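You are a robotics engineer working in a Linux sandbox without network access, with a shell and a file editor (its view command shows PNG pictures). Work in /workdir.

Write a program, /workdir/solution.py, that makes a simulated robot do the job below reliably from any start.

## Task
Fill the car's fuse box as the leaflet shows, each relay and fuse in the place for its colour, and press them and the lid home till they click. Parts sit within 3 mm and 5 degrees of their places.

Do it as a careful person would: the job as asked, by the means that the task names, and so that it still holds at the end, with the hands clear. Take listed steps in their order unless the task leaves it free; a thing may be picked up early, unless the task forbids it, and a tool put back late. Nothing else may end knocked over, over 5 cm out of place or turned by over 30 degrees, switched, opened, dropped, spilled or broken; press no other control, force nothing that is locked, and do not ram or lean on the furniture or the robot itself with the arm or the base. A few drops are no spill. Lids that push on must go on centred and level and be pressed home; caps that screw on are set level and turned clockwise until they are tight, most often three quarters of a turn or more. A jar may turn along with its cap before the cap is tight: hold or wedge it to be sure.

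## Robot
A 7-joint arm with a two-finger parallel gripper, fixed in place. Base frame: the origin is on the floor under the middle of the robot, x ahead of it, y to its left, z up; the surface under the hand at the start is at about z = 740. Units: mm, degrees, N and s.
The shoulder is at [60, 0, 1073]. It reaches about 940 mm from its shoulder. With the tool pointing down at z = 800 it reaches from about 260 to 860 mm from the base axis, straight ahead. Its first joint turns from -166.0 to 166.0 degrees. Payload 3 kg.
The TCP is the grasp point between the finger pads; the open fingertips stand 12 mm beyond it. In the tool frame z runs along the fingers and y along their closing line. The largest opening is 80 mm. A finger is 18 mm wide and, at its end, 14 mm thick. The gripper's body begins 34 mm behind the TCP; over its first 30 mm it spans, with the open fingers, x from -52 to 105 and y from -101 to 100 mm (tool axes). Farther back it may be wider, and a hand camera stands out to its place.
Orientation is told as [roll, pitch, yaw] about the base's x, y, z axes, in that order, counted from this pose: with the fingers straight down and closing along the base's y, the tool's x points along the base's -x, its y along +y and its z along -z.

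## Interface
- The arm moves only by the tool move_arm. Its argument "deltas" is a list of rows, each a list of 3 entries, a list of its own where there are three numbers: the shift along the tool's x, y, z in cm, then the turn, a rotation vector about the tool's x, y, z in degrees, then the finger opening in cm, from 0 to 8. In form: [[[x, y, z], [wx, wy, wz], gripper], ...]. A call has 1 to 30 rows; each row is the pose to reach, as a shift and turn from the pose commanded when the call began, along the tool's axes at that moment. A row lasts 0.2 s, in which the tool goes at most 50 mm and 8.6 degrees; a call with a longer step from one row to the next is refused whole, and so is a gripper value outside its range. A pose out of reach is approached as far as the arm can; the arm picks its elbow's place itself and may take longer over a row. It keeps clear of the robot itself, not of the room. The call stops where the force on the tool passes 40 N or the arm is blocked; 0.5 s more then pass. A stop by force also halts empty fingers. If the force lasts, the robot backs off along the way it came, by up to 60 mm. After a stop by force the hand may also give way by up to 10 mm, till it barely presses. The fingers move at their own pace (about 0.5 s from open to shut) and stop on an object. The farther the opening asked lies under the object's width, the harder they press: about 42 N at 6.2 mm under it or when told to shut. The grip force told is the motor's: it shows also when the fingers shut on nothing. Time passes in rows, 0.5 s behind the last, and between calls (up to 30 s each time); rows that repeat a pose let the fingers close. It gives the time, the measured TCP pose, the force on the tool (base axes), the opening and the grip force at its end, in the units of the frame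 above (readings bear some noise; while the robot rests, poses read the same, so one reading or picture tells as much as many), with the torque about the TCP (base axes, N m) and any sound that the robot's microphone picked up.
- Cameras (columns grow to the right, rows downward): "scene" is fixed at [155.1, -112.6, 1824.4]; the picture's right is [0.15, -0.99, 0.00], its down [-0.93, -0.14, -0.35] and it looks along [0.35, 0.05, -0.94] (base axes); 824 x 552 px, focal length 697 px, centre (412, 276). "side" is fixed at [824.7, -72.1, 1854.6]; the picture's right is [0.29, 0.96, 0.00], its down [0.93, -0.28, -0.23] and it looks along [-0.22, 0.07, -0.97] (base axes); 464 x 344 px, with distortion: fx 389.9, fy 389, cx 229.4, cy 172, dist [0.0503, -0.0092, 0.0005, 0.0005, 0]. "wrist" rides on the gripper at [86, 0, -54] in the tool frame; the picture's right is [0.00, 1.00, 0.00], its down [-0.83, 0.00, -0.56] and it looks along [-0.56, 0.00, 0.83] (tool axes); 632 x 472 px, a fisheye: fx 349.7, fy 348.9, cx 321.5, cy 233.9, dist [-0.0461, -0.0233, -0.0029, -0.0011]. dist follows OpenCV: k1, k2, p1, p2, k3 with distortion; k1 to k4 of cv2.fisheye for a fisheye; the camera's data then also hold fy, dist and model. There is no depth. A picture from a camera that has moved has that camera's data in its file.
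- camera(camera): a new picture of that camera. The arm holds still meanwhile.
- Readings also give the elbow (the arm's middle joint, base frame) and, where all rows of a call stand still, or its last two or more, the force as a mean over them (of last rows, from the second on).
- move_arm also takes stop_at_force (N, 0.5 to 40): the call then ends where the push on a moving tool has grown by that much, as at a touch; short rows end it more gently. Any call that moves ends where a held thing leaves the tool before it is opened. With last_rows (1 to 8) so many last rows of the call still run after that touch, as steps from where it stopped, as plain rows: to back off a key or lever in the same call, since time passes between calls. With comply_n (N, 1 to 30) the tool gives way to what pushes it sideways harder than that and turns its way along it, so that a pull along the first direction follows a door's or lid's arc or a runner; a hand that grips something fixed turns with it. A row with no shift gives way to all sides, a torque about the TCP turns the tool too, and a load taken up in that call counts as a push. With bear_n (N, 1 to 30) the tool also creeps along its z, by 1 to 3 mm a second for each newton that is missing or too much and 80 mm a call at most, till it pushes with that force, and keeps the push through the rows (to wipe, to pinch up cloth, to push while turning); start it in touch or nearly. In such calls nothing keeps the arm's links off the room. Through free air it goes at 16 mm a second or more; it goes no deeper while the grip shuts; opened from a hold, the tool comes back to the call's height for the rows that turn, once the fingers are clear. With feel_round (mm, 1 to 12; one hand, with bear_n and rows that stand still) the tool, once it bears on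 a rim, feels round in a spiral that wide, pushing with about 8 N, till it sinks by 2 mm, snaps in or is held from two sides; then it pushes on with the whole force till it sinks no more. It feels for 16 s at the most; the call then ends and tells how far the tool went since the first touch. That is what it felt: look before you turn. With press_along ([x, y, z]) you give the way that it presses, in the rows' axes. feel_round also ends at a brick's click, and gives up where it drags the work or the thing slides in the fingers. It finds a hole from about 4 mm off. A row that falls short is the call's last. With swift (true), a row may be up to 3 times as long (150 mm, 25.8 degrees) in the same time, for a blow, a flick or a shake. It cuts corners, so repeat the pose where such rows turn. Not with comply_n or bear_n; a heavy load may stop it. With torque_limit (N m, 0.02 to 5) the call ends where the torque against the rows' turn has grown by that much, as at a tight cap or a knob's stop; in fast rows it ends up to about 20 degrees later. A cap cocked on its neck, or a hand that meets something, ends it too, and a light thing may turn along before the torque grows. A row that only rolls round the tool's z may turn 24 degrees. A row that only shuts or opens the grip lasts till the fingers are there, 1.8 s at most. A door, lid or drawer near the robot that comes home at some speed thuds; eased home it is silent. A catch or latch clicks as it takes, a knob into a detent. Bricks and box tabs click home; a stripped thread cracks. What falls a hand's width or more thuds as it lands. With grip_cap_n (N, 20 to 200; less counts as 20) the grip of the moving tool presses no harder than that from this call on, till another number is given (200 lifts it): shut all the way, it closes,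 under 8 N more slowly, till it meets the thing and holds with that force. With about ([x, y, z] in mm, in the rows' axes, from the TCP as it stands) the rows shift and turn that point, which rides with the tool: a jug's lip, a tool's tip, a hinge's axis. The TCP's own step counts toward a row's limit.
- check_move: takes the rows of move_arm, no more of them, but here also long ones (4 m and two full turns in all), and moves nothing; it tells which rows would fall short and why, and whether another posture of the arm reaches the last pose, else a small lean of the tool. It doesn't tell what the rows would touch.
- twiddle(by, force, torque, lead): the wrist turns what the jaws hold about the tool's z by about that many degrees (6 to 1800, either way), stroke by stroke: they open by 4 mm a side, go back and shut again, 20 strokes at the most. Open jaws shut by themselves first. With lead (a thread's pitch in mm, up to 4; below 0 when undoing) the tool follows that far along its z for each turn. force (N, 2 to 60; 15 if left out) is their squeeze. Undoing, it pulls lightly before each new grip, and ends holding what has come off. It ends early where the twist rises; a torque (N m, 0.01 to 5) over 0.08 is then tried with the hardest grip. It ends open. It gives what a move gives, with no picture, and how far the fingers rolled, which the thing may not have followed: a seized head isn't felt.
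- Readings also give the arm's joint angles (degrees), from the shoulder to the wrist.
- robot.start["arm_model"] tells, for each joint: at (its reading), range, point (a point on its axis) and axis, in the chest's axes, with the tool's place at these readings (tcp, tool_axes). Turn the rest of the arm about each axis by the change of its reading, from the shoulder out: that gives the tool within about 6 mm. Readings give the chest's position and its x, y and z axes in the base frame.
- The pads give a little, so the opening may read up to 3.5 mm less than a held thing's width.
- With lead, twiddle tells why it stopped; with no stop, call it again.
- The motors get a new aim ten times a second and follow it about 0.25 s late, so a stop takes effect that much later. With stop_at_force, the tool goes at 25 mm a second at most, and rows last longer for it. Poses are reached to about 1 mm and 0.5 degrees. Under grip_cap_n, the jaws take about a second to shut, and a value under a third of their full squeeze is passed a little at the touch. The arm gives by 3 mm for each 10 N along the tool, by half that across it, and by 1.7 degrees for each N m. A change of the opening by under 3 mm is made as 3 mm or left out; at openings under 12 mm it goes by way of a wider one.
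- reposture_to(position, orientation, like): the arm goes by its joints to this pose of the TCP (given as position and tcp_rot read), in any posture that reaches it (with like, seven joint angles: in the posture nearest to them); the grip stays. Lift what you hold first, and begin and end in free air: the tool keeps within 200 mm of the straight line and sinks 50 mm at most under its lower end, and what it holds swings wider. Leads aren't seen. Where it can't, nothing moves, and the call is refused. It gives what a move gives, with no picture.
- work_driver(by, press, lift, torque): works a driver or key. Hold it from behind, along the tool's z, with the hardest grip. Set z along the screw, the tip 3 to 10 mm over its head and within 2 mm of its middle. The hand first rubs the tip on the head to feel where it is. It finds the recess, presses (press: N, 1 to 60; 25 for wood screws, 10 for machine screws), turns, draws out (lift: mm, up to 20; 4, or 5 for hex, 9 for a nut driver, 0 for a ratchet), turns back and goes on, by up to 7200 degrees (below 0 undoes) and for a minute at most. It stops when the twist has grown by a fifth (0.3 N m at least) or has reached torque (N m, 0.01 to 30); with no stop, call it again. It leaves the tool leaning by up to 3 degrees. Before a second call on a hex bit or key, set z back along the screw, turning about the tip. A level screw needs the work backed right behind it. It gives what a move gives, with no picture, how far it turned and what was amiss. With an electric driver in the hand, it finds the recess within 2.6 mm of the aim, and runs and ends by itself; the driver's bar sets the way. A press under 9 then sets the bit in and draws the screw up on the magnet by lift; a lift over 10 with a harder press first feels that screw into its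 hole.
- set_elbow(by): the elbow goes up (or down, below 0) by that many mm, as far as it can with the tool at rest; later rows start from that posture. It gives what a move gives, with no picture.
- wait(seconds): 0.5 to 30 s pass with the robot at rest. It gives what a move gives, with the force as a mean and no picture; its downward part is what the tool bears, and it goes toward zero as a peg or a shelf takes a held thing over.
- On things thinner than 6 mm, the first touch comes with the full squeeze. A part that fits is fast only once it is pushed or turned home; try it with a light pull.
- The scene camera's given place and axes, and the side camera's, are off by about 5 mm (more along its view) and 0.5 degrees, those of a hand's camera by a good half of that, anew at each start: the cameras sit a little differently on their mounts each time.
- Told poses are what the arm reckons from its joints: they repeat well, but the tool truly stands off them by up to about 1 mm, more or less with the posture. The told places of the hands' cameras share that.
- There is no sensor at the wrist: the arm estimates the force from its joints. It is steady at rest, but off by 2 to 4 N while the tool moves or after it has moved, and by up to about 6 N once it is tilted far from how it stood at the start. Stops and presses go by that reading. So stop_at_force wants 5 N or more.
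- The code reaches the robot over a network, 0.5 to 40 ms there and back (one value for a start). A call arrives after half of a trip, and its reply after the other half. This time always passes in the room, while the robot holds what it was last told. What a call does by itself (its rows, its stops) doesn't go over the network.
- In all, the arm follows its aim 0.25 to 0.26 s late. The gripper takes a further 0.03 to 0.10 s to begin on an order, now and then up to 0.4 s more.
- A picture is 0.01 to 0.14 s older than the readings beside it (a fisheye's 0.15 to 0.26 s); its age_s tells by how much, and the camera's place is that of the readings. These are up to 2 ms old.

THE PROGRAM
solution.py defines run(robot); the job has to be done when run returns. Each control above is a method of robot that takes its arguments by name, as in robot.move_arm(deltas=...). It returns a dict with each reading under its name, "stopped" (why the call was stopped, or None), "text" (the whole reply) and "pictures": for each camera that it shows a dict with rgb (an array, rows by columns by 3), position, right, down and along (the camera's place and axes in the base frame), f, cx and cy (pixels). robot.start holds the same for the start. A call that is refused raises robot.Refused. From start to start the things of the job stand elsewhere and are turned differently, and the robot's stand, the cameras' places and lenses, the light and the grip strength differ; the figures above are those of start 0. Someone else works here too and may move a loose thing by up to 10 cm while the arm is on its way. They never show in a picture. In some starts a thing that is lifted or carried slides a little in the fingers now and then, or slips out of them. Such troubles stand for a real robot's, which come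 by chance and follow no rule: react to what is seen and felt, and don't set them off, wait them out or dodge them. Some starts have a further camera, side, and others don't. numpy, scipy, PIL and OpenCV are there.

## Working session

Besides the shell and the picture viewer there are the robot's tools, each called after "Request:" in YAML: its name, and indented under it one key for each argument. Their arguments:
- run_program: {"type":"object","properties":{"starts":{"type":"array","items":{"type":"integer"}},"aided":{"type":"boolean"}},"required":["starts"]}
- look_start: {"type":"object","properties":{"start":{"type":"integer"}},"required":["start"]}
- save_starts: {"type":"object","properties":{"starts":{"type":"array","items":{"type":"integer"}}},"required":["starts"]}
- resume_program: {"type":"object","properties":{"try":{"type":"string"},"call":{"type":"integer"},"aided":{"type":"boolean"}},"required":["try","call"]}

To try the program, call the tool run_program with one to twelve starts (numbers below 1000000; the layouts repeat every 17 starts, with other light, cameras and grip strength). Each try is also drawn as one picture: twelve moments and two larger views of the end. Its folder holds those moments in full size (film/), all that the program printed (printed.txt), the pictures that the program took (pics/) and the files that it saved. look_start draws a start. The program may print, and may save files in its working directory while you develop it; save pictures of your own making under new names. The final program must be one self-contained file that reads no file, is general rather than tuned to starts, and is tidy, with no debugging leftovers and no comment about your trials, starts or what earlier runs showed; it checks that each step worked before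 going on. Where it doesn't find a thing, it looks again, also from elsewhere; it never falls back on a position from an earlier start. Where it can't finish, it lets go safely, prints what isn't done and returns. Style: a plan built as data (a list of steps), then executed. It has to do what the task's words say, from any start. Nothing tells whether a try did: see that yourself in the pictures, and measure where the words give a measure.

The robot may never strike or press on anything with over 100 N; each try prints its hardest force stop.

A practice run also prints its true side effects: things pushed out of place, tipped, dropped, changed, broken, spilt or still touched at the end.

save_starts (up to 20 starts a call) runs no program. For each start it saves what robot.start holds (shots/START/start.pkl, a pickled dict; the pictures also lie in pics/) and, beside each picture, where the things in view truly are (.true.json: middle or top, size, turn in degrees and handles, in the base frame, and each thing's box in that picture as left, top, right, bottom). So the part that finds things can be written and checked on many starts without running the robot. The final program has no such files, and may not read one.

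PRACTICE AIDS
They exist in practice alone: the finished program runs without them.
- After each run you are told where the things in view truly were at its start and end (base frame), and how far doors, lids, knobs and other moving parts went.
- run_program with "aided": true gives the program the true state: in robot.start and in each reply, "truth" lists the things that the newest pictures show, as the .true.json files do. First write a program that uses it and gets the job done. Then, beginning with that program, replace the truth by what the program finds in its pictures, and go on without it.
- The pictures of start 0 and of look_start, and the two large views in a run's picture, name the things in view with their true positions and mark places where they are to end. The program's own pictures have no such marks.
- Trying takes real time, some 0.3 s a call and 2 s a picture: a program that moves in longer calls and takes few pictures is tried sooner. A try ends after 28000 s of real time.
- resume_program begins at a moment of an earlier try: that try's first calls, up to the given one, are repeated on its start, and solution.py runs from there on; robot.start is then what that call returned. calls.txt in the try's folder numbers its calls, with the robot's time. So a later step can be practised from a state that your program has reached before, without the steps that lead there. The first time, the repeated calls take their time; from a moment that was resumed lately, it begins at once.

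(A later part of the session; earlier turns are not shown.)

```bash
cd /workdir; cat src/65_plans.py
```

```text
# ---------------------------------------------------------------- choosing grasps and places

@dataclass
class Grasp:
    """A hand pose with the openings before and after closing."""
    hand: Pose
    opening: float
    width: float
    cost: float
    force: float = FIRM


def shunned(hands, failures, radius=12.0):
    """A cost for hand poses like those that have failed before."""
    cost = np.zeros(len(hands.p))
    for failed in failures:
        alike = np.abs(dot(hands.R[..., 1], failed.R[:, 1])) * dot(hands.R[..., 2], failed.R[:, 2])
        cost += 1.5 * np.exp(-(1 - alike) / 0.03 - (norm(hands.p - failed.p) / radius) ** 2)
    return cost


def crowding(relief, hands, opening):
    """A cost for hands that come close to things; infinite where they would touch."""
    fingers, body = relief.fingers(hands, opening), relief.body(hands)
    gap = relief.gap(fingers, relief.tight)
    free = (gap > 0.3) & (relief.gap(body, relief.easy) > 1.8) & (relief.around.off_walls(body) > 15)
    cost = (0.1 * np.clip(1.8 - gap, 0, 2) + 0.6 * (relief.gap(fingers, relief.easy) < 0.3)
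            + 0.08 * np.clip(6 - relief.gap(body, relief.wide), 0, 6)
            + 0.06 * np.maximum(0, -relief.clutter_gap(fingers)) + 0.1 * np.maximum(0, 4 - relief.clutter_gap(body)))
    return np.where(free, cost, np.inf)


def pad_contact(hands, part_pose, axis, low, high):
    """The area over which the poorer of the two pads meets a block's faces across this axis."""
    local = part_pose.inverse() @ hands
    pads, closing = local.apply(PAD), local.R[:, None, :, 1]
    others = np.arange(3) != axis
    areas = []
    for face in (low[axis], high[axis]):
        hits = (pads + closing * ((face - pads[..., axis]) / closing[..., axis])[..., None])[..., others]
        areas.append(2.0 * np.all((hits > low[others]) & (hits < high[others]), axis=-1).sum(axis=1))
    return np.minimum(*areas)


def plan_head_grasp(part, relief, seats, failures=()):
    """A grasp from which the part can go straight into one of its seats (its two ways round)."""
    kind = part.kind
    flip, pitch, across, rise, gap = choices(flip=(0, 180), pitch=np.arange(-24, 25, 6), across=np.arange(-10, 11),
                                             rise=(2.5,), gap=(5, 3))
    R = hand_turn(flip, pitch)
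    overhang = 12 * np.cos(np.radians(pitch)) + 9 * np.abs(np.sin(np.radians(pitch)))
    depth = np.minimum(4.0, kind.seat + kind.half[2] - BOX_TOP - overhang - rise)
    grips = Pose(np.stack([across, 0 * across, kind.half[2] - depth], axis=1), R)
    hands = part.pose @ grips
    contact = pad_contact(hands, part.pose, 1, -kind.half, kind.half)
    seated = np.min([strain(seat @ grips) + 0.5 * ((seat @ grips).R[:, :, 0] @ seats[0].R[:, 0] < 0) for seat in seats],
                    axis=0)
    costs = (0.02 * np.abs(pitch) + 0.03 * np.abs(across) + 0.3 * (gap < 4) + 40 / np.maximum(contact, 1)
             + strain(hands) + seated + shunned(hands, failures) + np.where(contact < 45, np.inf, 0))
    width = 2 * kind.half[1]

    def judge(index):
        opening = width + 2 * gap[index]
        shut = relief.gap(relief.fingers(hands[index], width), relief.tight) > 0.3
        return (np.where(shut, crowding(relief, hands[index], opening), np.inf),
                lambda k, cost: Grasp(hands[index[k]], opening[k], width, cost))

    return cheapest(costs, judge)


def laying_cost(turns):
    """How hard it is to set parts down on a broad face or on the pins, given their turns in the tool frame."""
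    def tilt(normals, pitch, either_side):
        cosines = normals @ hand_turn(0 * pitch, pitch)[:, 2].T
        return np.degrees(np.arccos(np.clip((np.abs(cosines) if either_side else cosines).max(axis=-1), 0, 1)))

    return np.minimum(np.interp(tilt(turns[..., 0], np.arange(-30, 51, 5), True), [0, 10, 42, 50], [0, 0, 0.8, 2.5]),
                      np.interp(tilt(turns[..., 2], np.arange(-30, 76, 5), False), [0, 15, 25], [0.9, 1.5, 2.5]))


def plan_lift(part, relief, failures=()):
    """Any grasp from above that takes the part up."""
    kind, pose = part.kind, part.pose
    axis, side, skew, pitch, roll, along, gap = choices(
        axis=[k for k in range(3) if abs(pose.R[2, k]) < 0.75], side=(-1, 1), skew=np.arange(-40, 41, 10),
        pitch=(0, -10, 10, -20, 20, -30, 30, 42), roll=(0, -6, 6, -12, 12, -20, 20),
        along=(0, -4, 4, -8, 8), gap=(5, 2.5))
    axis = axis.astype(int)
    closing = pose.R.T[axis] * side[:, None]
    slope = np.degrees(np.arcsin(closing[:, 2]))
    R = hand_turn(heading(closing) - 90 + skew, pitch, roll)
    outline = pose.apply(kind.corners)
    spans = R[:, :, 1] @ (outline - pose.p).T
    width = spans.max(axis=1) - spans.min(axis=1)
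    hands = Pose(pose.p + R[:, :, 1] * (spans.max(axis=1) - width / 2)[:, None] - 8 * R[:, :, 2]
                 + along[:, None] * np.cross(upward(R), R[:, :, 1]), R)
    head_to_pins = (1.0 if kind is FUSE else 3.0) + 1.5 * part.slips
    force = np.where(axis == 2, GENTLE, FIRM)
    costs = (np.array([0.4, 0.0, head_to_pins])[axis] + 0.03 * np.abs(skew) + 0.012 * np.abs(pitch) + 0.4 * (gap < 4)
             + 0.01 * np.abs(roll) + 0.05 * np.abs(roll - slope) + np.where(axis == 2, 0.2, 0.05) * np.abs(along)
             + laying_cost(np.swapaxes(R, 1, 2) @ pose.R) + strain(hands) + shunned(hands, failures))

    def judge(index):
        trial, opening = hands[index], width[index] + 2 * gap[index]
        trial = trial.shifted(upward(trial.R) * ((outline[:, 2].min() + 12 - trial.p[:, 2]))[:, None])
        for _ in range(2):
            lack = np.max([0.8 - relief.gap(relief.fingers(trial, opening), relief.tight),
                           0.8 - relief.gap(relief.fingers(trial, width[index]), relief.tight),
                           2.2 - relief.gap(relief.body(trial), relief.easy)], axis=0)
            trial = trial.shifted(upward(trial.R) * (np.maximum(lack, 0) / upward(trial.R)[:, 2])[:, None])
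        contact = np.zeros(len(index))
        for k in set(axis[index]):
            same = axis[index] == k
            contact[same] = pad_contact(trial[same], pose, k, -kind.half, kind.half)
            if k == 2:
                pins = pad_contact(trial[same], pose, k, kind.prongs[0] - [2.5, 0, 0], kind.prongs[1] + [2.5, 0, 0])
                contact[same] = np.minimum(contact[same], np.where(pins > 60, 2 * pins, 0))
        extra = np.interp(contact, [30, 60, 120], [2.5, 0.9, 0]) + crowding(relief, trial, opening) + strain(trial)
        return (np.where(contact < 30, np.inf, extra),
                lambda k, cost: Grasp(trial[k], opening[k], width[index[k]], cost, float(force[index[k]])))

    return cheapest(costs, judge)


@dataclass
class Drag:
    """Shut fingers on top of a part, and the shift that draws it into the open."""
    hand: Pose
    shift: np.ndarray
    cost: float


def grasp_costs(part, places, relief):
    """Roughly how hard the part would be to take if it lay on the table at these places, turned as it is."""
    axis = 1 if abs(part.pose.R[2, 1]) < 0.75 else 0
    place, flip, pitch = choices(place=range(len(places)), flip=(-90, 90), pitch=(0, -20, 20))
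    hands = Pose(places[place.astype(int)] * [1, 1, 0] + (TABLE + 16) * UP,
                 hand_turn(heading(part.pose.R[:, axis]) + flip, pitch))
    costs = crowding(relief, hands, 2 * part.kind.half[axis] + 10) + strain(hands) + 0.012 * np.abs(pitch)
    return costs.reshape(len(places), -1).min(axis=1)


def plan_drag(part, relief, failures=()):
    """A way to slide a part that the fingers cannot get round to where they can."""
    kind, pose = part.kind, part.pose
    bearing, length = choices(bearing=np.arange(0, 360, 10), length=(20, 35, 50, 70, 95))
    shifts = length[:, None] * level(bearing)
    cores = [(np.minimum(low + 2, (low + high) / 2), np.maximum(high - 2, (low + high) / 2))
             for low, high in part.blocks]
    outline = pose.apply(np.vstack([surface(low, high, 7) for low, high in cores]))
    swept = outline + shifts[:, None, None] * np.linspace(0.1, 1, 10)[:, None, None]
    blocked = np.mean(relief.under(swept, relief.tight) > swept[..., 2] + 1, axis=-1).max(axis=-1)
    leaning = np.abs(pose.R[2]).max() < 0.99
    rubbing = leaning * length * np.any(relief.under(swept, relief.tight) > TABLE, axis=-1).mean(axis=-1)
    smothered = np.mean(relief.around.height(swept[:, 3:]) > TABLE + 1, axis=(1, 2))
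    ends = pose.p + shifts
    way_costs = (np.interp(relief.spacing(ends), [12, 25, 42], [3, 0.8, 0]) + np.interp(reach(ends), [770, 860], [0, 1])
                 + 40 * blocked + 6 * smothered + 0.006 * length + 0.03 * rubbing
                 + 0.5 * np.minimum(grasp_costs(part, ends, relief), 3)
                 + np.where((relief.around.inside(ends) > 45) & (rubbing < 36), 0, np.inf))
    way, yaw, pitch, roll = choices(way=np.argsort(way_costs)[:24], yaw=np.arange(0, 360, 15),
                                    pitch=(0, -12, 12, -22, 22, -32, 32), roll=(0, -8, 8))
    way, R = way.astype(int), hand_turn(yaw, pitch, roll)
    tips = corners(*block((18, 28, 0), z=12)) @ np.swapaxes(R, 1, 2)
    weights = np.exp(-(tips[..., 2:] - tips[..., 2:].min(axis=1, keepdims=True)))
    top = pose.p + kind.half[np.argmax(np.abs(pose.R[2]))] / np.abs(pose.R[2]).max() * UP
    hands = Pose(top - (tips * weights).sum(axis=1) / weights.sum(axis=1), R)
    costs = (1.4 + way_costs[way] + 0.012 * np.abs(pitch) + 0.04 * np.abs(roll) + strain(hands)
             + strain(hands.shifted(shifts[way])) + shunned(hands, failures))

    def judge(index):
        extra = np.max([crowding(relief, hands[index].shifted(share * shifts[way[index]]), 0.0)
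                        for share in np.linspace(0, 1, 5)], axis=0)
        return extra, lambda k, cost: Drag(hands[index[k]], shifts[way[index[k]]], cost)

    return cheapest(costs, judge, batch=100, limit=3000)


@dataclass
class Pry:
    """A grasp with the fingertips on a stand, and the fingertip's edge and the turn that the hand rocks by."""
    hand: Pose
    opening: float
    fulcrum: np.ndarray
    rock: np.ndarray
    depth: float
    cost: float


def plan_pry(part, relief, things):
    """If the part is jammed, a way to lever it out while a fingertip holds the stand down."""
    if (depth := jam_depth(part, things)) is None:
        return None
    top = ground(part.pose.apply(corners(*part.kind.prongs)), things).max()
    width, plans = 2 * part.kind.half[1], []
    for flip, side in product((0, 180), (-90, 90)):
        hand = Pose(np.append(part.pose.p[:2], top + 12), hand_turn(part.pose.yaw + flip))
        way = level(part.pose.yaw + side)
        fulcrum, rock = hand.p - 12 * UP + (width / 2 + 14) * way, 26 * np.cross(UP, way)
        stroke = hand.rocked(fulcrum, np.outer((0, 0.5, 1), rock)).shifted(3 * UP)
        cost = np.max(crowding(relief, stroke, width + np.array([10, 0, 0])) + strain(stroke))
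        if abs(ground(fulcrum, things) - top) < 1 and np.isfinite(cost):
            plans.append(Pry(hand, width + 10, fulcrum, rock, depth, 4 + cost))
    return min(plans, key=lambda plan: plan.cost, default=None)


def plan_seating(kind, held, width, seats, relief):
    """Which of its two ways round the held part can be pushed home in, if any."""
    hands = stack(seats) @ held.inverse()
    steady = (abs(width + 0.8 - 2 * kind.half[1]) < 1.2 and abs(held.R[1, 1]) > 0.99 and held.R[2, 2] < -0.85)
    fingers, body = relief.fingers(hands, width + 5), relief.body(hands)
    free = ((relief.gap(fingers, relief.tight) > -0.8) & (relief.gap(body, relief.easy) > 1)
            & (relief.clutter_gap(body) > 0))
    costs = np.where(free & steady, strain(hands) + 0.5 * (hands.R[:, :, 0] @ seats[0].R[:, 0] < 0), np.inf)
    return int(np.argmin(costs)) if np.isfinite(costs.min()) else None


def plan_lid_grasp(lid, relief, failures=()):
    """A grasp across the lid's handle."""
    flip, pitch, roll, along = choices(flip=(0, 180), pitch=(0, -8, 8, -16, 16, -24, 24, -32, 32),
                                       roll=(0, -5, 5, -10, 10), along=(0, -9, 9, -18, 18))
    R = hand_turn(flip, pitch, roll)
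    width, opening = 13.7, 30.0
    lowest = np.min(relief.fingers(Pose(np.zeros((len(R), 3)), R), opening)[..., 2], axis=1)
    hands = lid.pose @ Pose(np.stack([along, 0 * along, LID_HEIGHT + 2.5 - lowest], axis=1), R)
    costs = 0.03 * np.abs(pitch) + 0.2 * np.abs(roll) + 0.04 * np.abs(along) + strain(hands) + shunned(hands, failures)
    return cheapest(costs, lambda index: (crowding(relief, hands[index], opening),
                                          lambda k, cost: Grasp(hands[index[k]], opening, width, cost)))


MID_BERTHS = [0, 3]


def berths(kind):
    """Poses, in the lid's frame, of a part that lies on the lid with its head near an edge."""
    inset = 13 + kind.half[2]
    places = [(side * (95.5 - inset), y, 90 - 90 * side) for side in (1, -1) for y in (0, -30, 30)]
    places += [(x, side * (58.5 - inset), 90 * side) for side in (1, -1) for x in (-62, 62)]
    return stack([Pose(np.array([x, y, LID_HEIGHT + kind.half[0]]), turn("z", yaw) @ turn("y", 90))
                  for x, y, yaw in places])


def end_on(rests):
    """Nearly level hands that take lying parts by the head."""
    return Pose(rests.p + 10 * rests.R[..., 2] + 8 * UP, hand_turn(heading(rests.R[..., 2]), 78.0))


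def berth_costs(rests, relief, failures=()):
    """How hard it is to reach the heads of parts that lie like this."""
    hands = end_on(rests)
    costs = shunned(hands, failures, 25)
    for swing in (-10, 0, 10):
        swung = Pose(hands.p, turn("z", swing) @ hands.R)
        body = relief.body(swung)
        room = np.min([relief.gap(body, relief.easy), relief.clutter_gap(body),
                       relief.around.off_walls(body) - 60], axis=0)
        costs = costs + np.minimum(strain(swung) + 3.0 * (room < 4), 3.0 if swing else np.inf) / (2 if swing else 1)
    return costs


def plan_lay(kind, held, width, rests, rest_costs, relief):
    """The hand pose that sets a held part down at one of the rests: on a broad face, on its pins or else on edge.

    Unless it lies on a broad face it may topple, which only the rests midway between the lid's sides allow for."""
    sides = np.vstack([turn("z", np.array([0, 180])), turn("y", -90) @ turn("z", np.array([90, 270])),
                       turn("z", np.array([90, 270]))])
    slants = (0, -8, 8, -16, 16, -25, 25, -40, 40)
    rest, side, tip, tilt = choices(rest=range(len(rest_costs)), side=range(6), tip=slants, tilt=slants)
    rest, side = rest.astype(int), side.astype(int)
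    lying = Pose(rests.p[rest], rests.R[rest] @ turn("z", tip) @ turn("y", tilt) @ sides[side])
    hands = lying @ held.inverse()
    floor = rests.p[rest, 2] - kind.half[0]
    lowest = np.min(lying.apply(kind.corners)[..., 2], axis=1)
    hands = hands.shifted((floor + 0.6 - lowest)[:, None] * UP)
    costs = (rest_costs[rest] + np.array([0.0, 1.5, 5.0])[side // 2] + 0.03 * np.abs(tip)
             + np.where(side // 2 == 1, 0.13, 0.04) * np.abs(tilt) + strain(hands)
             + np.where((hands.R[:, 2, 2] < -0.1) & ((side < 2) | np.isin(rest, MID_BERTHS)), 0, np.inf))
    opening = width + 9

    def judge(index):
        trial = hands[index]
        drop = np.max([0.6 - relief.gap(relief.fingers(trial, opening), relief.easy),
                       2.5 - relief.gap(relief.body(trial), relief.easy), np.zeros(len(index))], axis=0)
        trial = trial.shifted(drop[:, None] * UP)
        return (np.where(drop < 10, 0.25 * drop + crowding(relief, trial, opening), np.inf),
                lambda k, cost: Grasp(trial[k], opening, width, cost))

    return cheapest(costs, judge)


def plan_free_spot(near, relief, opening, failures):
    """An upright hand with its fingertips just above a bare part of the table."""
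    r, bearing = choices(r=np.arange(320, 641, 20), bearing=azimuth(near) + np.arange(-75, 76, 3))
    places = SHOULDER + r[:, None] * level(bearing)
    places[:, 2] = TABLE + 14
    hands = Pose(places, hand_turn(bearing))
    bare = np.minimum(relief.spacing(places), relief.around.inside(places) - 40)
    costs = np.interp(bare, [20, 60, 110], [6, 1.5, 0]) + 0.002 * norm(places - near) + shunned(hands, failures, 60)
    return cheapest(costs + strain(hands),
                    lambda index: (crowding(relief, hands[index], opening), lambda k, cost: hands[index[k]]), batch=40)


def plan_station(box, parts, relief, held, failures=()):
    """The hand pose that sets the held lid down where it can serve as a rest for turning parts."""
    around = relief.around
    r, bearing, yaw = choices(r=np.arange(280, 661, 20), bearing=azimuth(box.pose.p) + np.arange(-75, 76, 3),
                              yaw=np.arange(0, 180, 15))
    places = SHOULDER + r[:, None] * level(bearing)
    places[:, 2] = TABLE
    lids = Pose(places, turn("z", yaw))
    outline = lids.apply(surface(*block((191, 117, 0)), 30))
    spacing = relief.spacing(outline).min(axis=1)
    margin = around.inside(outline).min(axis=1)
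    costs = (np.interp(spacing, [12, 30, 60], [3, 1, 0]) + np.interp(margin, [8, 25, 45], [3, 0.7, 0])
             + 0.004 * np.abs(wrap(bearing - azimuth(box.pose.p))) + np.where((spacing < 12) | (margin < 8), np.inf, 0)
             + np.interp(r, [300, 380], [1, 0]))
    hands = stack([lids @ Pose(np.zeros(3), turn("z", flip)) @ held.inverse() for flip in (0, 180)])
    strains = strain(hands)
    flips = np.argmin(strains, axis=0)
    hands = hands[flips, np.arange(len(flips))]
    costs += strains.min(axis=0) + shunned(hands, failures, 80)
    for part in parts:
        costs += np.interp(norm(outline - part.pose.p).min(axis=1), [30, 70, 125], [2, 0.5, 0])
    ends = berths(FUSE)[MID_BERTHS]

    def judge(index):
        extra = np.array([berth_costs(lids[index] @ ends[k], relief) for k in range(2)])
        return extra.min(axis=0) + 0.05 * np.minimum(extra.max(axis=0), 6), lambda k, cost: hands[index[k]]

    return cheapest(costs, judge, batch=60)


def plan_view(target, start, relief, opening, load, things, taken, height, failures):
    """A hand pose that shows the target well, from another side than the cameras that have taken it."""
    yaw, pitch, slant, rise = choices(yaw=azimuth(target) + np.arange(-105, 196, 20), pitch=(0, -15, 15),
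                                      slant=(12, 25, 40), rise=(height, 1.3 * height, 1.7 * height))
    eyes = target + rise[:, None] * (UP - np.tan(np.radians(slant))[:, None] * level(yaw))
    R = hand_turn(yaw, pitch)
    hands = Pose(eyes - R @ CAMERA_ON_HAND, R)
    swing = wrap(yaw, azimuth(target) + 45) - wrap(hand_angles(start.R)[0], azimuth(start.p) + 45)
    costs = (0.02 * np.abs(slant + pitch - 28) + 0.01 * np.abs(pitch) + 0.015 * np.abs(slant - 25)
             + 1.5 * (rise / height - 1) + 0.003 * np.abs(swing) + strain(hands) + shunned(hands, failures, 40)
             + np.where((slant + pitch > 3) & (slant + pitch < 45), 0, np.inf))
    for eye in taken:
        costs += 2.0 * np.exp(-(norm(unit(eyes - target) - unit(eye - target)) / 0.5) ** 2)

    def judge(index):
        hidden = [any(thing.hides(target[None], eye)[0] for thing in things) for eye in eyes[index]]
        return (np.where(relief.airy(hands[index], opening, load), 3.0 * np.array(hidden), np.inf),
                lambda k, cost: hands[index[k]])

    return cheapest(costs, judge, batch=40)


def plan_backdrop(hand, spot, relief, opening, load):
    """A pose near this one in which the hand's camera sees nothing but the table behind a spot of the tool frame."""
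    x, y, yaw = choices(x=np.arange(-300, 301, 20), y=np.arange(-300, 301, 20), yaw=(0, -30, 30, -60, 60))
    hands = Pose(hand.p + np.stack([x, y, 0 * x], axis=1), turn("z", yaw) @ hand.R)
    eyes, targets = hands.apply([CAMERA_ON_HAND]), hands.apply(spot + np.array([[0, 0, -14], [0, 0, 5], [0, 0, 27]]))
    behind = eyes + (targets - eyes) * (eyes[..., 2:] - TABLE) / np.maximum(eyes[..., 2:] - targets[..., 2:], 10)
    bare = np.minimum(relief.spacing(behind), relief.around.inside(behind)).min(axis=1)
    costs = 0.004 * np.hypot(x, y) + 0.006 * np.abs(yaw) + np.interp(bare, [0, 40, 65], [4, 0.6, 0]) + strain(hands)
    return cheapest(costs, lambda index: (np.where(relief.airy(hands[index], opening, load), 0, np.inf),
                                          lambda k, cost: hands[index[k]]), batch=40)
```

```bash
cd /workdir; cat dev/stuck.py; cat dev/d.py; cat dev/mode.py; ls runs | tail -12; grep -n "def ground" -A14 src/*.py; grep -n "def jam_depth" -A22 src/*.py; grep -n "def at_slot" -A12 src/*.py
```

```text
from d import *
import glob,re
num=lambda s:[float(x) for x in re.findall(r'-?\d+\.?\d*',s)]
rows=[];tot=0
for f in sorted(glob.glob('/workdir/runs/0[3-6]*/log.txt')):
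    run=f.split('/')[3]
    if run[:3]<'034' or run=='036_start21': continue
    L=open(f).read().split('\n')
    for i,l in enumerate(L):
        if l.startswith('view'): n=int(l.split()[1])
        if l.startswith('take') and 'lid' not in l:
            name=' '.join(l.split()[1:3])
            m=[x for x in L[max(0,i-14):i] if x.startswith('measure '+name)]
            if not m: continue
            p=np.array(num(m[0])[2:5]); D=pickle.load(open(f'/workdir/runs/{run}/view{n:03d}.pkl','rb'))
            P=min([Pose(*q) for nm,q in D['parts'] if nm==name and q],key=lambda q:norm(q.p-p)); P=Pose(p,P.R)
            kind=FUSE if 'fuse' in name else RELAY; tot+=1
            if abs(P.R[2,2])>.5: continue
            tips=P.apply([[0,y,-kind.tip] for y in(-12,12)])
            for k,sh in (('fuse stand',FUSE_STAND),('relay stand',RELAY_STAND),('box',BOX)):
                if k not in D['things']: continue
                loc=Pose(*D['things'][k]).inverse().apply(tips)
                for j,(lo,hi) in enumerate(sh.blocks):
                    depth=np.minimum(loc-lo,hi-loc)[:,:2].min(1); 
                    if depth.max()>-1 and loc[depth.argmax(),2]<hi[2]-2: rows.append((int(run.split('start')[1])%17,name,run[:3],k,j,depth.round(1),loc[:,2].round(1)))
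print(tot,'takes',len(rows))
import collections
G=collections.defaultdict(list)
for r in rows: G[r[0],r[1],r[3],r[4]].append(f'{r[2]}:{r[5].max():.1f}/z{r[6][r[5].argmax()]:.0f}')
for k in sorted(G): print(k,' '.join(G[k]))
import sys,pickle,time; sys.path.insert(0,'/workdir/dev')
import numpy as np, cv2
np.set_printoptions(precision=2,suppress=True,linewidth=170)
def load(i): return pickle.load(open(f'/workdir/data/{i}.pkl','rb'))
def tr(D,n): return [t for t in D['truth'] if n in t['name']]
def save(p,im,gamma=1):
    im=np.asarray(im)
    if im.dtype!=np.uint8: im=np.clip(im,0,255).astype(np.uint8)
    if gamma!=1: im=(255*(im/255.)**gamma).astype(np.uint8)
    cv2.imwrite('/workdir/v/'+p,np.ascontiguousarray(im[...,::-1]) if im.ndim==3 else im)
def grid(ims,n):
    ims=list(ims)
    while len(ims)%n: ims.append(ims[0]*0)
    return np.vstack([np.hstack(ims[i:i+n]) for i in range(0,len(ims),n)])
from sol import *
def hand_of(v): return Pose(np.array(v['position'],float),Rotation.from_euler('xyz',v['tcp_rot'],degrees=True).as_matrix()@FINGERS_DOWN)
def crop(view,P,half=32,n=160):
    "virtual pinhole crop centred on P"
    d=unit(P-view.camera.p); r=unit(np.cross(d,-view.camera.R[:,1])*-1); r=unit(-view.camera.R[:,0]-d*dot(-view.camera.R[:,0],d)); dn=np.cross(d,r)
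    a=(np.arange(n)+.5)/n*2*half-half
    pts=P+a[None,:,None]*r+a[:,None,None]*dn
    im=cv2.remap(view.rgb,view.project(pts).astype(np.float32),None,cv2.INTER_CUBIC)
    def to(Q):
        q=Q-view.camera.p; q=q*(dot(P-view.camera.p,d)/dot(q,d))[...,None]+view.camera.p-P
        return np.stack([dot(q,r),dot(q,dn)],-1)/(2*half)*n+n/2-.5
    return im,to
def orth(view,pose,z,w,h,res):
    a=(np.arange(int(w/res))+.5)*res-w/2; b=-((np.arange(int(h/res))+.5)*res-h/2)
    P=np.stack(np.broadcast_arrays(a[None,:],b[:,None],z),-1).astype(float)
    return cv2.remap(view.rgb,view.project(pose.apply(P)).astype(np.float32),None,cv2.INTER_CUBIC)
def tpose(t): return flat_pose(t['centre'][0],t['centre'][1],t['yaw'])
def wviews(D,tags=('survey','close','away','start')):
    out=[]
    for v in D['views']:
        t=v['tag'] if isinstance(v['tag'],str) else v['tag'][0]
        if v['name']=='wrist' and t in tags:
            w=View(v['pic'],hand_of(v),v['opening']); w.tag=v['tag']; w.kind=t; out.append(w)
    return out
NO=Pose(np.zeros(3),np.eye(3))
def draw(im,view,shape,pose,col=(255,0,255),k=1,to=None):
    vis=shape.visible(pose.inverse().apply(view.camera.p)); P=pose.apply(shape.points[vis])
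    for u in (to(P) if to else (view.project(P)+.5)*k-.5): cv2.circle(im,(int(u[0]*16),int(u[1]*16)),12,col,-1,cv2.LINE_AA,4)
def face_fit(shape,blocks,items,span=1.5):
    "items: (pose,view). per-face offsets"
    rows=[];rhs=[];W=[]; n=len(blocks)*6
    for pose,view in items:
        m=match_edges(shape,pose,view,span)
        if not m: continue
        base=m.misses(pose); J=np.zeros((len(base),n))
        for f in range(2):
            nrm=shape.faces[m.index,f].copy(); own=shape.owner[m.index]
            flat=np.array([blocks[o][0][2]==blocks[o][1][2] for o in own])
            if f==0:
                t=shape.tangents[m.index]; side=np.cross(t,UP); c=np.array([(blocks[o][0]+blocks[o][1])/2 for o in own])
                side*=np.sign(dot(side,m.points-c))[:,None]; nrm[flat]=side[flat]
            ax=np.abs(nrm).argmax(1); sg=nrm[np.arange(len(ax)),ax]>0
            d=dot(view.project(pose.apply(m.points+.1*np.abs(nrm)))-m.targets,m.normals)-base
            J[np.arange(len(ax)),own*6+sg*3+ax]+=d/.1
        rows.append(J); rhs.append(base); W.append(m.clarity**2)
    J=np.vstack(rows); b=np.concatenate(rhs); w0=np.concatenate(W); x=np.zeros(n)
    for it in range(6):
        w=w0/(1+((b+J@x)/1.2)**2)**2; H=(J.T*w)@J; x=-np.linalg.solve(H+np.eye(n)*3,(J.T*w)@b)
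    for k,(lo,hi) in enumerate(blocks):
        l,h=lo+x[6*k:6*k+3],hi+x[6*k+3:6*k+6]; print(k,'size',h-l,'mid',((l+h)/2)[:2],'z',round(l[2],2),round(h[2],2),'n',np.diag(H)[6*k:6*k+6].astype(int))
def calibrated(i,tags=('survey','close','away','start')):
    D=load(i); V=wviews(D,tags); m=Pose(*pickle.load(open('/workdir/data/mounts.pkl','rb'))[i])
    for v in V: v.camera=v.told@m
    th=[Thing(n,s,tpose(tr(D,n)[0])) for n,s in (('fuse box',BOX),('fuse stand',FUSE_STAND),('relay stand',RELAY_STAND)) if tr(D,n)]
    return D,V,th
def tparts(D):
    out=[]
    for t in D['truth']:
        if t['name'].endswith(('fuse','relay')) and not any(o['name']==t['name'] and norm(np.array(o['centre'])-t['centre'])<12 for o in out): out.append(t)
    return out
def woodof(V,box):
    rng=np.random.default_rng(0); G=np.c_[box[:2]+rng.uniform(-300,300,(600,2)),np.full(600,740)]
    cols=[]
    for v in V:
        u=v.project(G); ok=sample(v.clear,u)>0; cols.append(sample(v.smooth,u)[ok])
    return np.median(np.vstack(cols),0)
def kind_of(t): return FUSE if t['name'].endswith('fuse') else RELAY
def bbox_centre(kind,pose): return pose.apply([0,0,(kind.half[2]-kind.tip)/2])
def tile(view,kind,pose,txt='',n=140):
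    im,to=crop(view,pose.p,n=n); im=(255*(im/255.)**.7).astype(np.uint8); draw(im,view,kind.shape,pose,to=to,col=(0,255,255)); cv2.putText(im,txt,(2,11),0,.38,(255,255,255),1); return im
def world(i):
    S,T,P=pickle.load(open(f'/workdir/data/w{i}.pkl','rb')); sh={'fuse box':BOX,'fuse stand':FUSE_STAND,'relay stand':RELAY_STAND,'lid':LID}
    return S,[Thing(n,sh[n],Pose(p,R)) for n,p,R in T],[Part(FUSE if n.endswith('fuse') else RELAY,n.split()[0],Pose(p,R),sc) for n,p,R,sc,_ in P]
def describe(g,part):
    if g is None: return 'NONE'
    if isinstance(g,Drag): return f'D c{g.cost:.1f} {g.shift[:2].round()} p{hand_angles(g.hand.R)[1]:.0f}'
    y,p,r=hand_angles(g.hand.R); c=part.pose.R.T@g.hand.R[:,1]; k=np.abs(c).argmax()
    return f"{'xyz'[k]} c{g.cost:.1f} sk{np.degrees(np.arccos(min(1,abs(c[k])))):.0f} p{p:.0f} r{r:.0f} gap{(g.opening-g.width)/2:.0f}"
def rview(run,n):
    import glob
    r=pickle.load(open(glob.glob(f'/workdir/runs/{run}/view{n:03d}.pkl')[0],'rb')); r['pic']['rgb']=cv2.imdecode(r['pic']['rgb'],1)
    v=View(r['pic'],Pose(*r['hand']),r['opening']); v.camera=v.told@Pose(*r['mount']); v.r=r
    sh={n:s for n,s,_ in FIXTURES+[("lid",LID,0)]}; v.things=[Thing(k,sh[k],Pose(*p)) for k,p in r['things'].items()]; v.held=r['held']; v.in_hand=r['in_hand'] and Pose(*r['in_hand']); v.wood=r['wood']
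    v.parts=[Part(FUSE if n.endswith('fuse') else RELAY,n.split()[0],Pose(*p)) for n,p in r['parts'] if p]
    return v
def nviews(run):
    import glob
    return len(glob.glob(f'/workdir/runs/{run}/view*.pkl'))
def rworld(run,k=0):
    import glob
    f=sorted(glob.glob(f'/workdir/runs/{run}/world*.pkl'))[k]; S,T,P=pickle.load(open(f,'rb')); n=int(f[-7:-4])
    sh={'fuse box':BOX,'fuse stand':FUSE_STAND,'relay stand':RELAY_STAND,'lid':LID}
    return S,[Thing(a,sh[a],Pose(p,R)) for a,p,R in T],[Part(FUSE if a.endswith('fuse') else RELAY,a.split()[0],Pose(p,R),sc) for a,p,R,sc,_ in P],n
def survey_views(run,k=0,count=11):
    S,T,P,n=rworld(run,k); nx=rview(run,n); V=[rview(run,j) for j in range(max(0,n-count),n)]
    for v in V: v.camera=v.told@Pose(*nx.r['mount'])
    return S,T,P,V,nx.wood
import traceback
HIST=[]
def _move(s,**k):
    before=HIST[-1] if HIST else None
    o=s.r.move_arm(**k); HIST.append((o['position'],o['wrist_force'],o['grip_width']))
    if o['stopped'] and 'stop_at_force' not in k or '40' in str(o['stopped']):
        log('STOP',o['t'],str(o['stopped'])[:90],'>'.join(f.name for f in traceback.extract_stack()[-7:-1]),len(k['deltas']),k['deltas'][-1],before,HIST[-1],o.get('heard'))
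    return o
Proxy.move_arm=_move
056_start3010
057_start3010
058_start3010
059_start3010
060_start3010
061_start2007
061_start2010
061_start3011
062_start2007
062_start2010
062_start3010
062_start4016
src/50_parts.py:9:def ground(points, things):
src/50_parts.py-10-    """Height of the table or of the things on it under these points."""
src/50_parts.py-11-    height = np.full(points.shape[:-1], TABLE)
src/50_parts.py-12-    for thing in things:
src/50_parts.py-13-        local = thing.pose.inverse().apply(points)
src/50_parts.py-14-        for low, high in thing.shape.blocks:
src/50_parts.py-15-            inside = np.all((local[..., :2] > low[:2] + 1.5) & (local[..., :2] < high[:2] - 1.5), axis=-1)
src/50_parts.py-16-            height = np.where(inside, np.maximum(height, thing.pose.p[2] + high[2]), height)
src/50_parts.py-17-    return height
src/50_parts.py-18-
src/50_parts.py-19-
src/50_parts.py-20-def at_slot(part, things):
src/50_parts.py-21-    slots = np.vstack([thing.pose.apply(thing.shape.holes) for thing in things])
src/50_parts.py-22-    return norm((slots - part.pose.p)[:, :2]).min() < 7
src/50_parts.py-23-
src/50_parts.py:25:def jam_depth(part, things):
src/50_parts.py-26-    """How deep an upright part has a pin in a crack of a stand, outside of its slots; None if it has not."""
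src/50_parts.py-27-    pins = part.pose.apply(corners(*part.kind.prongs))
src/50_parts.py-28-    floor, upright = ground(pins, things), part.pose.R[2, 2]
src/50_parts.py-29-    depth = np.max(np.where(floor > TABLE + 15, floor - pins[:, 2], -np.inf))
src/50_parts.py-30-    jammed = upright > 0.85 and depth > 2.5 or part.kind is FUSE and upright > 0.95 and depth > -2.5
src/50_parts.py-31-    return depth if jammed and not at_slot(part, things) else None
src/50_parts.py-32-
src/50_parts.py-33-
src/50_parts.py-34-class Patch:
src/50_parts.py-35-    """The surroundings of a spot in one picture, as maps of edge directions and of colour borders."""
src/50_parts.py-36-
src/50_parts.py-37-    def __init__(self, view, spot, colour, wood, obstacles):
src/50_parts.py-38-        along = unit(spot - view.camera.p)
src/50_parts.py-39-        right = unit(np.cross(view.camera.R[:, 1], along))
src/50_parts.py-40-        self.camera = Pose(view.camera.p, np.stack([right, np.cross(along, right), along], axis=1))
src/50_parts.py-41-        distance = norm(spot - view.camera.p)
src/50_parts.py-42-        self.focal = distance / PATCH_PIXEL
src/50_parts.py-43-        steps = (np.arange(PATCH) - (PATCH - 1) / 2) * PATCH_PIXEL
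src/50_parts.py-44-        points = spot + np.dstack(np.meshgrid(steps, steps)) @ self.camera.R[:, :2].T
src/50_parts.py-45-        pixels = view.project(points)
src/50_parts.py-46-        clear = sample(view.clear, pixels) > 0
src/50_parts.py-47-        for thing in obstacles:
src/50_parts.py:20:def at_slot(part, things):
src/50_parts.py-21-    slots = np.vstack([thing.pose.apply(thing.shape.holes) for thing in things])
src/50_parts.py-22-    return norm((slots - part.pose.p)[:, :2]).min() < 7
src/50_parts.py-23-
src/50_parts.py-24-
src/50_parts.py-25-def jam_depth(part, things):
src/50_parts.py-26-    """How deep an upright part has a pin in a crack of a stand, outside of its slots; None if it has not."""
src/50_parts.py-27-    pins = part.pose.apply(corners(*part.kind.prongs))
src/50_parts.py-28-    floor, upright = ground(pins, things), part.pose.R[2, 2]
src/50_parts.py-29-    depth = np.max(np.where(floor > TABLE + 15, floor - pins[:, 2], -np.inf))
src/50_parts.py-30-    jammed = upright > 0.85 and depth > 2.5 or part.kind is FUSE and upright > 0.95 and depth > -2.5
src/50_parts.py-31-    return depth if jammed and not at_slot(part, things) else None
src/50_parts.py-32-
```

```bash
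cd /workdir; d=$(ls -d runs/*062*4016*); echo $d; ls $d; grep -n "yellow fuse" $d/printed.txt | head -40
```

```text
runs/062_start4016
calls.txt
film
film.png
log.txt
pics
printed.txt
solution.py
view000.pkl
view001.pkl
view002.pkl
view003.pkl
view004.pkl
view005.pkl
view006.pkl
view007.pkl
view008.pkl
view009.pkl
view010.pkl
view011.pkl
view012.pkl
view013.pkl
view014.pkl
view015.pkl
view016.pkl
view017.pkl
view018.pkl
view019.pkl
view020.pkl
view021.pkl
view022.pkl
view023.pkl
view024.pkl
view025.pkl
view026.pkl
view027.pkl
view028.pkl
view029.pkl
view030.pkl
view031.pkl
view032.pkl
view033.pkl
view034.pkl
view035.pkl
view036.pkl
view037.pkl
view038.pkl
view039.pkl
view040.pkl
view041.pkl
view042.pkl
view043.pkl
view044.pkl
view045.pkl
view046.pkl
view047.pkl
view048.pkl
view049.pkl
view050.pkl
view051.pkl
view052.pkl
view053.pkl
view054.pkl
view055.pkl
view056.pkl
view057.pkl
view058.pkl
view059.pkl
view060.pkl
view061.pkl
view062.pkl
view063.pkl
view064.pkl
view065.pkl
view066.pkl
view067.pkl
view068.pkl
view069.pkl
view070.pkl
view071.pkl
view072.pkl
view073.pkl
view074.pkl
view075.pkl
view076.pkl
view077.pkl
view078.pkl
view079.pkl
view080.pkl
view081.pkl
view082.pkl
view083.pkl
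view084.pkl
view085.pkl
view086.pkl
view087.pkl
view088.pkl
view089.pkl
view090.pkl
view091.pkl
view092.pkl
view093.pkl
view094.pkl
view095.pkl
view096.pkl
view097.pkl
view098.pkl
view099.pkl
view100.pkl
view101.pkl
view102.pkl
view103.pkl
view104.pkl
view105.pkl
view106.pkl
view107.pkl
view108.pkl
view109.pkl
view110.pkl
view111.pkl
view112.pkl
view113.pkl
view114.pkl
view115.pkl
view116.pkl
view117.pkl
view118.pkl
view119.pkl
view120.pkl
view121.pkl
view122.pkl
view123.pkl
view124.pkl
view125.pkl
view126.pkl
view127.pkl
view128.pkl
view129.pkl
view130.pkl
view131.pkl
view132.pkl
view133.pkl
view134.pkl
view135.pkl
view136.pkl
view137.pkl
view138.pkl
view139.pkl
view140.pkl
view141.pkl
view142.pkl
view143.pkl
view144.pkl
view145.pkl
view146.pkl
view147.pkl
view148.pkl
view149.pkl
view150.pkl
view151.pkl
view152.pkl
view153.pkl
view154.pkl
view155.pkl
view156.pkl
view157.pkl
view158.pkl
view159.pkl
view160.pkl
view161.pkl
world011.pkl
world122.pkl
```

```bash
cd /workdir; grep -n "=====\|!!!!!\|^take\|risen\|^lay\|put down\|^drag\|^pry" runs/062_start4016/log.txt | cut -c1-170 | tail -50; python3 dev/stuck.py 2>&1 | cut -c1-220
```

```text
114:lay blue relay 0.04 [136.   7.   1.] short 0.62
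119:take blue relay 200.0 0.44 [-44.  78.  -0.] short 0.0 off [-0.07  0.23  0.8 ] width 28.0
137:===== press the black relay home
146:drag black relay 2.59 [23.94 65.78  0.  ] [135.   0.   0.] short 10.75
153:take black relay 200.0 0.84 [-161.  -20.    0.] short 0.0 off [0.25 0.09 0.05] width 32.09
158:lay black relay 0.0 [134. -20.  -0.] short 0.44
163:take black relay 200.0 0.44 [135.  78.   0.] short 0.0 off [0.18 0.56 0.28] width 28.0
180:===== press the green relay home
185:take green relay 200.0 0.14 [135.   0.   0.] short 0.0 off [0.06 0.53 0.65] width 28.0
202:===== press the blue fuse home
207:take blue fuse 200.0 0.38 [135.   0.   0.] short 0.0 off [ 0.33  0.18 -0.45] width 29.0
225:===== press the orange fuse home
231:take orange fuse 200.0 1.66 [35.  0.  6.] short 0.0 off [ 0.52 -0.15 -0.17] width 29.77
237:lay orange fuse 0.0 [135.   7.   5.] short 0.88
242:take orange fuse 200.0 0.72 [-45.  84.  -0.] short 0.0 off [-0.16  0.15 -0.  ] width 29.0
260:===== press the yellow fuse home
265:take yellow fuse 20.0 2.15 [142. -10.   0.] short 0.0 off [-0.84  0.5   0.17] width 34.74
270:lay yellow fuse 0.27 [135. -18.   1.] short 0.53
275:take yellow fuse 200.0 1.04 [46. 78.  0.] short 0.0 off [-0.16 -0.2  -0.04] width 29.0
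292:===== press the green fuse home
303:!!!!! the green fuse was not where it had been [263.7 762.7 977.1] [-0.9 -1.2 -1.5] 13.15
310:take green fuse 200.0 3.82 [-146.   30.    0.] short 0.0 off [-0.21 -0.01 -0.39] width 40.41
315:lay green fuse 0.53 [152.  31.  -1.] short -0.1
320:take green fuse 200.0 1.22 [-58.  84.   0.] short 0.0 off [-1.01  1.14  0.06] width 29.0
338:===== press the yellow fuse home
344:take yellow fuse 200.0 2.62 [ 60. -10.   6.] short 0.0 off [-0.13  0.08  0.17] width 37.05
349:!!!!! the lid is not where it was [334.3 268.9 850.9] [-1.2 -0.4 -2.9] -7.35
390:!!!!! the lid is nowhere to be seen [406.1  99.8 990. ] [-0.8 -1.1 -2.6] -26.92
440:lay yellow fuse 0.09 [150.   6.   4.] short 0.47
445:take yellow fuse 200.0 0.65 [150.  84.   0.] short 0.0 off [0.61 0.35 0.01] width 29.0
463:===== press the red fuse home
468:take red fuse 200.0 0.1 [18.  0.  0.] short 0.0 off [-0.44 -0.09  0.4 ] width 29.0
473:lay red fuse 0.02 [61. -0.  0.] short 0.54
478:take red fuse 200.0 0.86 [60. 78.  0.] short 0.0 off [0.03 0.22 0.08] width 29.0
496:===== press the green fuse home
503:pry green fuse [ 98.54 454.78 773.03] 4.0 short 9.3 [-0.7 -0.6  1. ]
512:pry green fuse [ 99.54 455.34 782.62] 4.0 short 9.3 [-0.9 -0.3 -0.6]
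516:risen? fuse stand 0.32 0.5
517:!!!!! the green fuse is stuck in its stand [100.3 480.6 818.3] [-2.  -0.5 -3.3] -31.97
529:!!!!! the green fuse was not where it had been [ 120.8  586.4 1022.7] [-1.6  0.2  0.2] 1.38
535:take green fuse 200.0 0.22 [167.  10.   0.] short 0.0 off [0.81 0.39 0.42] width 29.0
540:lay green fuse 0.0 [61. 10.  1.] short 0.15
545:take green fuse 200.0 0.86 [60. 78.  0.] short 0.0 off [-0.05 -0.2   0.02] width 29.0
564:===== press the orange fuse home
569:take orange fuse 20.0 1.56 [151.  10.   0.] short 0.0 off [0.48 0.4  0.32] width 38.53
575:lay orange fuse 0.11 [-31.  12.   0.] short 0.35
580:take orange fuse 200.0 0.69 [-120.   84.    0.] short 0.0 off [-0.53 -0.04  0.16] width 29.0
597:===== press the lid home
602:take lid 200.0 0.0 [150.  -0.  -0.] short 0.0 off [-0.01  0.2   0.21] width 13.7
618:===== take the hand away
1013 takes 63
(1, 'orange fuse', 'fuse stand', 0) 062:0.7/z6
(1, 'orange fuse', 'fuse stand', 1) 062:5.7/z6
(1, 'yellow fuse', 'fuse stand', 1) 062:-0.6/z6
(2, 'orange fuse', 'fuse stand', 0) 034:-0.3/z10 051:-0.2/z10 061:-0.3/z10
(2, 'red fuse', 'fuse stand', 0) 034:-0.5/z11 051:-0.1/z11 054:-0.9/z11 061:-0.0/z11
(2, 'yellow fuse', 'fuse stand', 0) 034:4.2/z12 051:3.9/z12 053:3.9/z5 054:1.8/z5
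(2, 'yellow fuse', 'fuse stand', 1) 053:8.9/z5 054:6.8/z5
(3, 'green fuse', 'fuse stand', 1) 051:-0.2/z6
(3, 'orange fuse', 'fuse stand', 1) 035:1.2/z5 035:-0.6/z5 051:0.8/z5 051:-0.3/z5
(4, 'blue relay', 'relay stand', 0) 051:0.7/z19
(4, 'orange fuse', 'fuse stand', 0) 035:-0.9/z10 051:-0.8/z10 061:-0.9/z10 062:-0.7/z9 062:-0.7/z12
(4, 'yellow fuse', 'fuse stand', 0) 040:-0.5/z10 062:0.1/z10 062:0.8/z10
(4, 'yellow fuse', 'fuse stand', 1) 051:0.4/z4
(5, 'blue fuse', 'fuse stand', 0) 035:-0.5/z10 051:-0.6/z10
(5, 'green fuse', 'fuse stand', 0) 035:0.0/z10 051:-0.2/z11 054:-0.4/z11
(5, 'green fuse', 'fuse stand', 1) 035:-0.6/z5
(5, 'yellow fuse', 'fuse stand', 1) 054:-0.7/z5
(6, 'blue fuse', 'fuse stand', 1) 035:3.6/z5
(7, 'blue fuse', 'fuse stand', 0) 035:1.2/z6
(8, 'black relay', 'box', 2) 035:-0.8/z14
(8, 'green fuse', 'fuse stand', 0) 035:0.2/z11
(8, 'orange fuse', 'box', 2) 035:0.6/z6
(8, 'yellow fuse', 'box', 2) 035:4.4/z5
(8, 'yellow fuse', 'fuse stand', 1) 035:-0.1/z5
(9, 'green fuse', 'fuse stand', 1) 035:-0.4/z5
(10, 'red fuse', 'fuse stand', 0) 035:-0.4/z5
(10, 'red fuse', 'fuse stand', 1) 035:4.6/z5
(11, 'black relay', 'relay stand', 0) 035:-0.7/z13
(11, 'orange fuse', 'fuse stand', 0) 035:0.2/z10
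(12, 'blue relay', 'box', 2) 035:0.1/z8 051:-0.0/z8
(13, 'blue fuse', 'fuse stand', 0) 035:2.5/z10
(14, 'yellow fuse', 'box', 2) 034:5.2/z6 051:5.4/z6
(14, 'yellow fuse', 'box', 3) 034:0.7/z6 051:0.9/z6
(15, 'green relay', 'relay stand', 0) 051:6.1/z19
(16, 'black relay', 'relay stand', 0) 051:3.5/z15
(16, 'blue fuse', 'fuse stand', 0) 034:1.4/z6
(16, 'blue fuse', 'fuse stand', 1) 034:6.4/z6
(16, 'orange fuse', 'box', 2) 034:1.9/z5 051:1.9/z4
```

```bash
cd /workdir; sed -n 338,352p runs/062_start4016/log.txt | cut -c1-200; echo ...; sed -n 428,446p runs/062_start4016/log.txt | cut -c1-200; echo ...; sed -n 496,536p runs/062_start4016/log.txt | cut -c1-200
```

```text
===== press the yellow fuse home
view 80 [405.6 717.1 864. ] [-161.   -0.   -0.] t 997.2 elbow -25 q [  54   66   21   47  -20   70 -128] [   0.   68. -135.]
view 81 [408.2 715.5 831.8] [ 58. -10.   0.] t 1002.8 elbow 5 q [66 58 -2 67  1 45  6] [-1. 45.  7.]
check box 639 0.48 [ 0.52 -0.91  0.  ] 0.02
check fuse stand 305 0.53 [-1.01 -0.46  0.  ] 0.22
measure yellow fuse 2 0.62 [411.79 720.18 746.75] [0.14 0.02 0.44] [-0.99  0.05 -0.16]
take yellow fuse 200.0 2.62 [ 60. -10.   6.] short 0.0 off [-0.13  0.08  0.17] width 37.05
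  width 28.7 [-1.8  1.1  0.2]
view 82 [334.3 268.9 850.9] [136. -18.   0.] t 1021.8 elbow -7 q [   2    2   40  156   36   29 -127] [  38.   30. -128.]
  held yellow fuse 0.47 [2.98 0.13 8.17] [-1.94  0.13 -3.11] [ 1.04 10.35 -0.29] 0.08
check lid 107 0.2 [-0.49  0.67  0.  ] -1.61
!!!!! the lid is not where it was [334.3 268.9 850.9] [-1.2 -0.4 -2.9] -7.35

view 83 [ 474.2  155.8 1030.1] [65.  0.  0.] t 1029.5 elbow 30 q [  1 -16  19 142   7  54 -49] [  0.  54. -44.]
view 84 [ 352.6  331.9 1030.6] [93. -0.  0.] t 1033.1 elbow 51 q [ 17 -18  31 142  12  54 -53] [  0.  53. -44.]
...
found fuse stand [145.63 541.01 740.  ] 87.74 0.54
found relay stand [704.62 329.47 740.  ] -44.99 0.75
mount [0.26 1.65 5.15] [ 0.14 -0.09 -0.03] 19
found lid [438.91 123.46 739.26] 150.26 [ 0. -0.  1.] [0.65]
search [('green fuse', array([ 99., 455., 775.]), 0.49), ('red fuse', array([204., 686., 745.]), 0.74), ('orange fuse', array([401., 631., 745.]), 0.52)]
view 120 [ 42.3 455.3 893.2] [0. 0. 0.] t 1265.5 elbow -6 q [ 71   3  20 146  -1  31  93] [ 1. 31. 91.]
search [('green fuse', array([ 99., 455., 774.]), 0.48)]
view 121 [ 91.1 500.2 916.9] [-80. -15.  -0.] t 1280.4 elbow -40 q [  54   14   34  125  -12   58 -184] [  -4.   57. -190.]
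search [('green fuse', array([ 99., 455., 774.]), 0.48)]
view 122 [391.4 184.9 847.7] [151. -20.   1.] t 1290.3 elbow -2 q [  19    4    6  151   24   40 -146] [  24.   41. -147.]
  held yellow fuse 0.68 [ 6.31 -0.16 11.46] [ 3.34 -0.29  3.29] [  2.69 -34.24  -1.29] 0.23
check lid 110 0.49 [-1.76 -0.06  0.  ] -0.24
lay yellow fuse 0.09 [150.   6.   4.] short 0.47
view 123 [384.3 188.6 908.5] [144.  -0.  -0.] t 1303.8 elbow -5 q [  34  -12   -4  160   -1   32 -114] [   1.   32. -115.]
view 124 [359.3 201.4 851.3] [150.  84.  -0.] t 1308.8 elbow -22 q [ 56  23  10 152 -84  88  -5] [-82.  85.  -6.]
check lid 319 0.6 [1.47 0.1  0.  ] 0.44
measure yellow fuse 2 0.72 [391.46 184.92 793.49] [ 1.46 -0.26  1.09] [-1.  0. -0.]
take yellow fuse 200.0 0.65 [150.  84.   0.] short 0.0 off [0.61 0.35 0.01] width 29.0
  width 28.4 [-3.3 -2.6 -2.7]
...
===== press the green fuse home
view 134 [101.8 460.4 892.7] [60.  0.  0.] t 1450.9 elbow -5 q [ 72   4  13 145  -1  32  25] [ 1. 32. 24.]
view 135 [ 98.5 454.3 852.6] [178.  -0.   0.] t 1455.9 elbow -20 q [ 64  10  20 146  -7  26 -88] [  0.  25. -93.]
check fuse stand 386 0.62 [ 0.39 -0.38  0.  ] -0.04
measure green fuse 2 0.64 [ 98.54 454.78 773.03] [-0.29 -0.56 -1.26] [-0. -0.  1.]
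  touch 8 9.3 [-0.3 -0.6 -0.4]
  touch 9 9.3 [-0.7 -0.6  1. ]
pry green fuse [ 98.54 454.78 773.03] 4.0 short 9.3 [-0.7 -0.6  1. ]
  width 28.7 [-1.  -0.8  2. ]
   rock [ 0.96 10.42 10.1 ] [-3.  -0.5  8.4] [0.17 0.16 0.03] [ 1.13 -0.29  0.18] -0.97 28.7
view 136 [102.7 461.2 896.6] [60.  0.  0.] t 1501.2 elbow -4 q [ 72   3  12 144  -1  32  26] [ 0. 32. 25.]
view 137 [ 99.5 455.2 850. ] [178.   0.   0.] t 1506.3 elbow -19 q [ 67  10  17 146  -8  25 -87] [ -1.  25. -92.]
check fuse stand 388 0.43 [ 0.41 -1.7   0.  ] 0.32
measure green fuse 2 0.69 [ 99.54 455.34 782.62] [0.09 0.44 1.19] [-0.  0.  1.]
  touch 8 9.2 [-2.  -0.3  1.1]
  touch 9 9.3 [-0.9 -0.3 -0.6]
pry green fuse [ 99.54 455.34 782.62] 4.0 short 9.3 [-0.9 -0.3 -0.6]
  width 28.7 [-0.9 -0.4 -0.3]
   rock [ 0.26 10.16 11.4 ] [ 0.  -0.5 11. ] [ 0.22 -0.33 -0.13] [ 0.17 -0.17 -0.15] 0.05 28.4
view 138 [100.  478.6 812.7] [179.   0.  26.] t 1538.5 elbow -35 q [ 71  28  15 121 -10  59 -86] [ -2.  58. -92.]
risen? fuse stand 0.32 0.5
!!!!! the green fuse is stuck in its stand [100.3 480.6 818.3] [-2.  -0.5 -3.3] -31.97

view 139 [ 98.3 473.5 908.7] [101.  -0.   0.] t 1552.5 elbow -4 q [ 75   3  11 142   0  35 -15] [  1.  35. -16.]
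view 140 [100.4 502.4 868.6] [179.  -0.  25.] t 1556.5 elbow -29 q [ 71  24  15 117  -8  66 -88] [ -1.  65. -92.]
check fuse stand 299 0.42 [-3.3   1.82  0.  ] 1.64
measure green fuse 2 0.34 [101.2  459.76 781.93] [  1.37  -8.13 -11.01] [-0.47 -0.5  -0.73]
view 141 [135.4 467.6 998.5] [-180.    0.    0.] t 1559.9 elbow 11 q [  65   -7   16  138    3   49 -102] [  -0.   49. -100.]
view 142 [ 73.3 444.2 998.5] [41.  0.  0.] t 1565.6 elbow 39 q [ 58 -14  30 143   9  49  41] [ 0. 49. 48.]
view 143 [ 122.1  348.3 1022.9] [100. -15.   0.] t 1569.3 elbow 24 q [ 72 -40   7 166  16  40 -33] [  9.  39. -29.]
view 144 [ 120.8  586.4 1022.7] [-100.  -15.    0.] t 1575.5 elbow 1 q [  85   18   -1   98    1   78 -177] [   1.   78. -177.]
check fuse stand 964 0.41 [0.44 1.36 0.  ] -0.04
search [('green fuse', array([ 86., 408., 745.]), 0.69)]
!!!!! the green fuse was not where it had been [ 120.8  586.4 1022.7] [-1.6  0.2  0.2] 1.38

view 145 [ 85.9 400.9 860.6] [-99.  -0.  -0.] t 1582.0 elbow 0 q [  83    1    3  156    1   23 -176] [   1.   23. -176.]
view 146 [ 81.3 409.1 829.1] [168.  10.  -0.] t 1586.3 elbow 7 q [ 96   8  -8 152 -22  23 -60] [-25.  23. -58.]
check fuse stand 246 0.29 [-0.21 -0.63  0.  ] 0.17
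measure green fuse 2 0.71 [ 86.15 407.91 744.8 ] [-0.11 -0.49  0.08] [-1.  0.  0.]
take green fuse 200.0 0.22 [167.  10.   0.] short 0.0 off [0.81 0.39 0.42] width 29.0
  width 28.1 [-2.5 -1.3  1.2]
```

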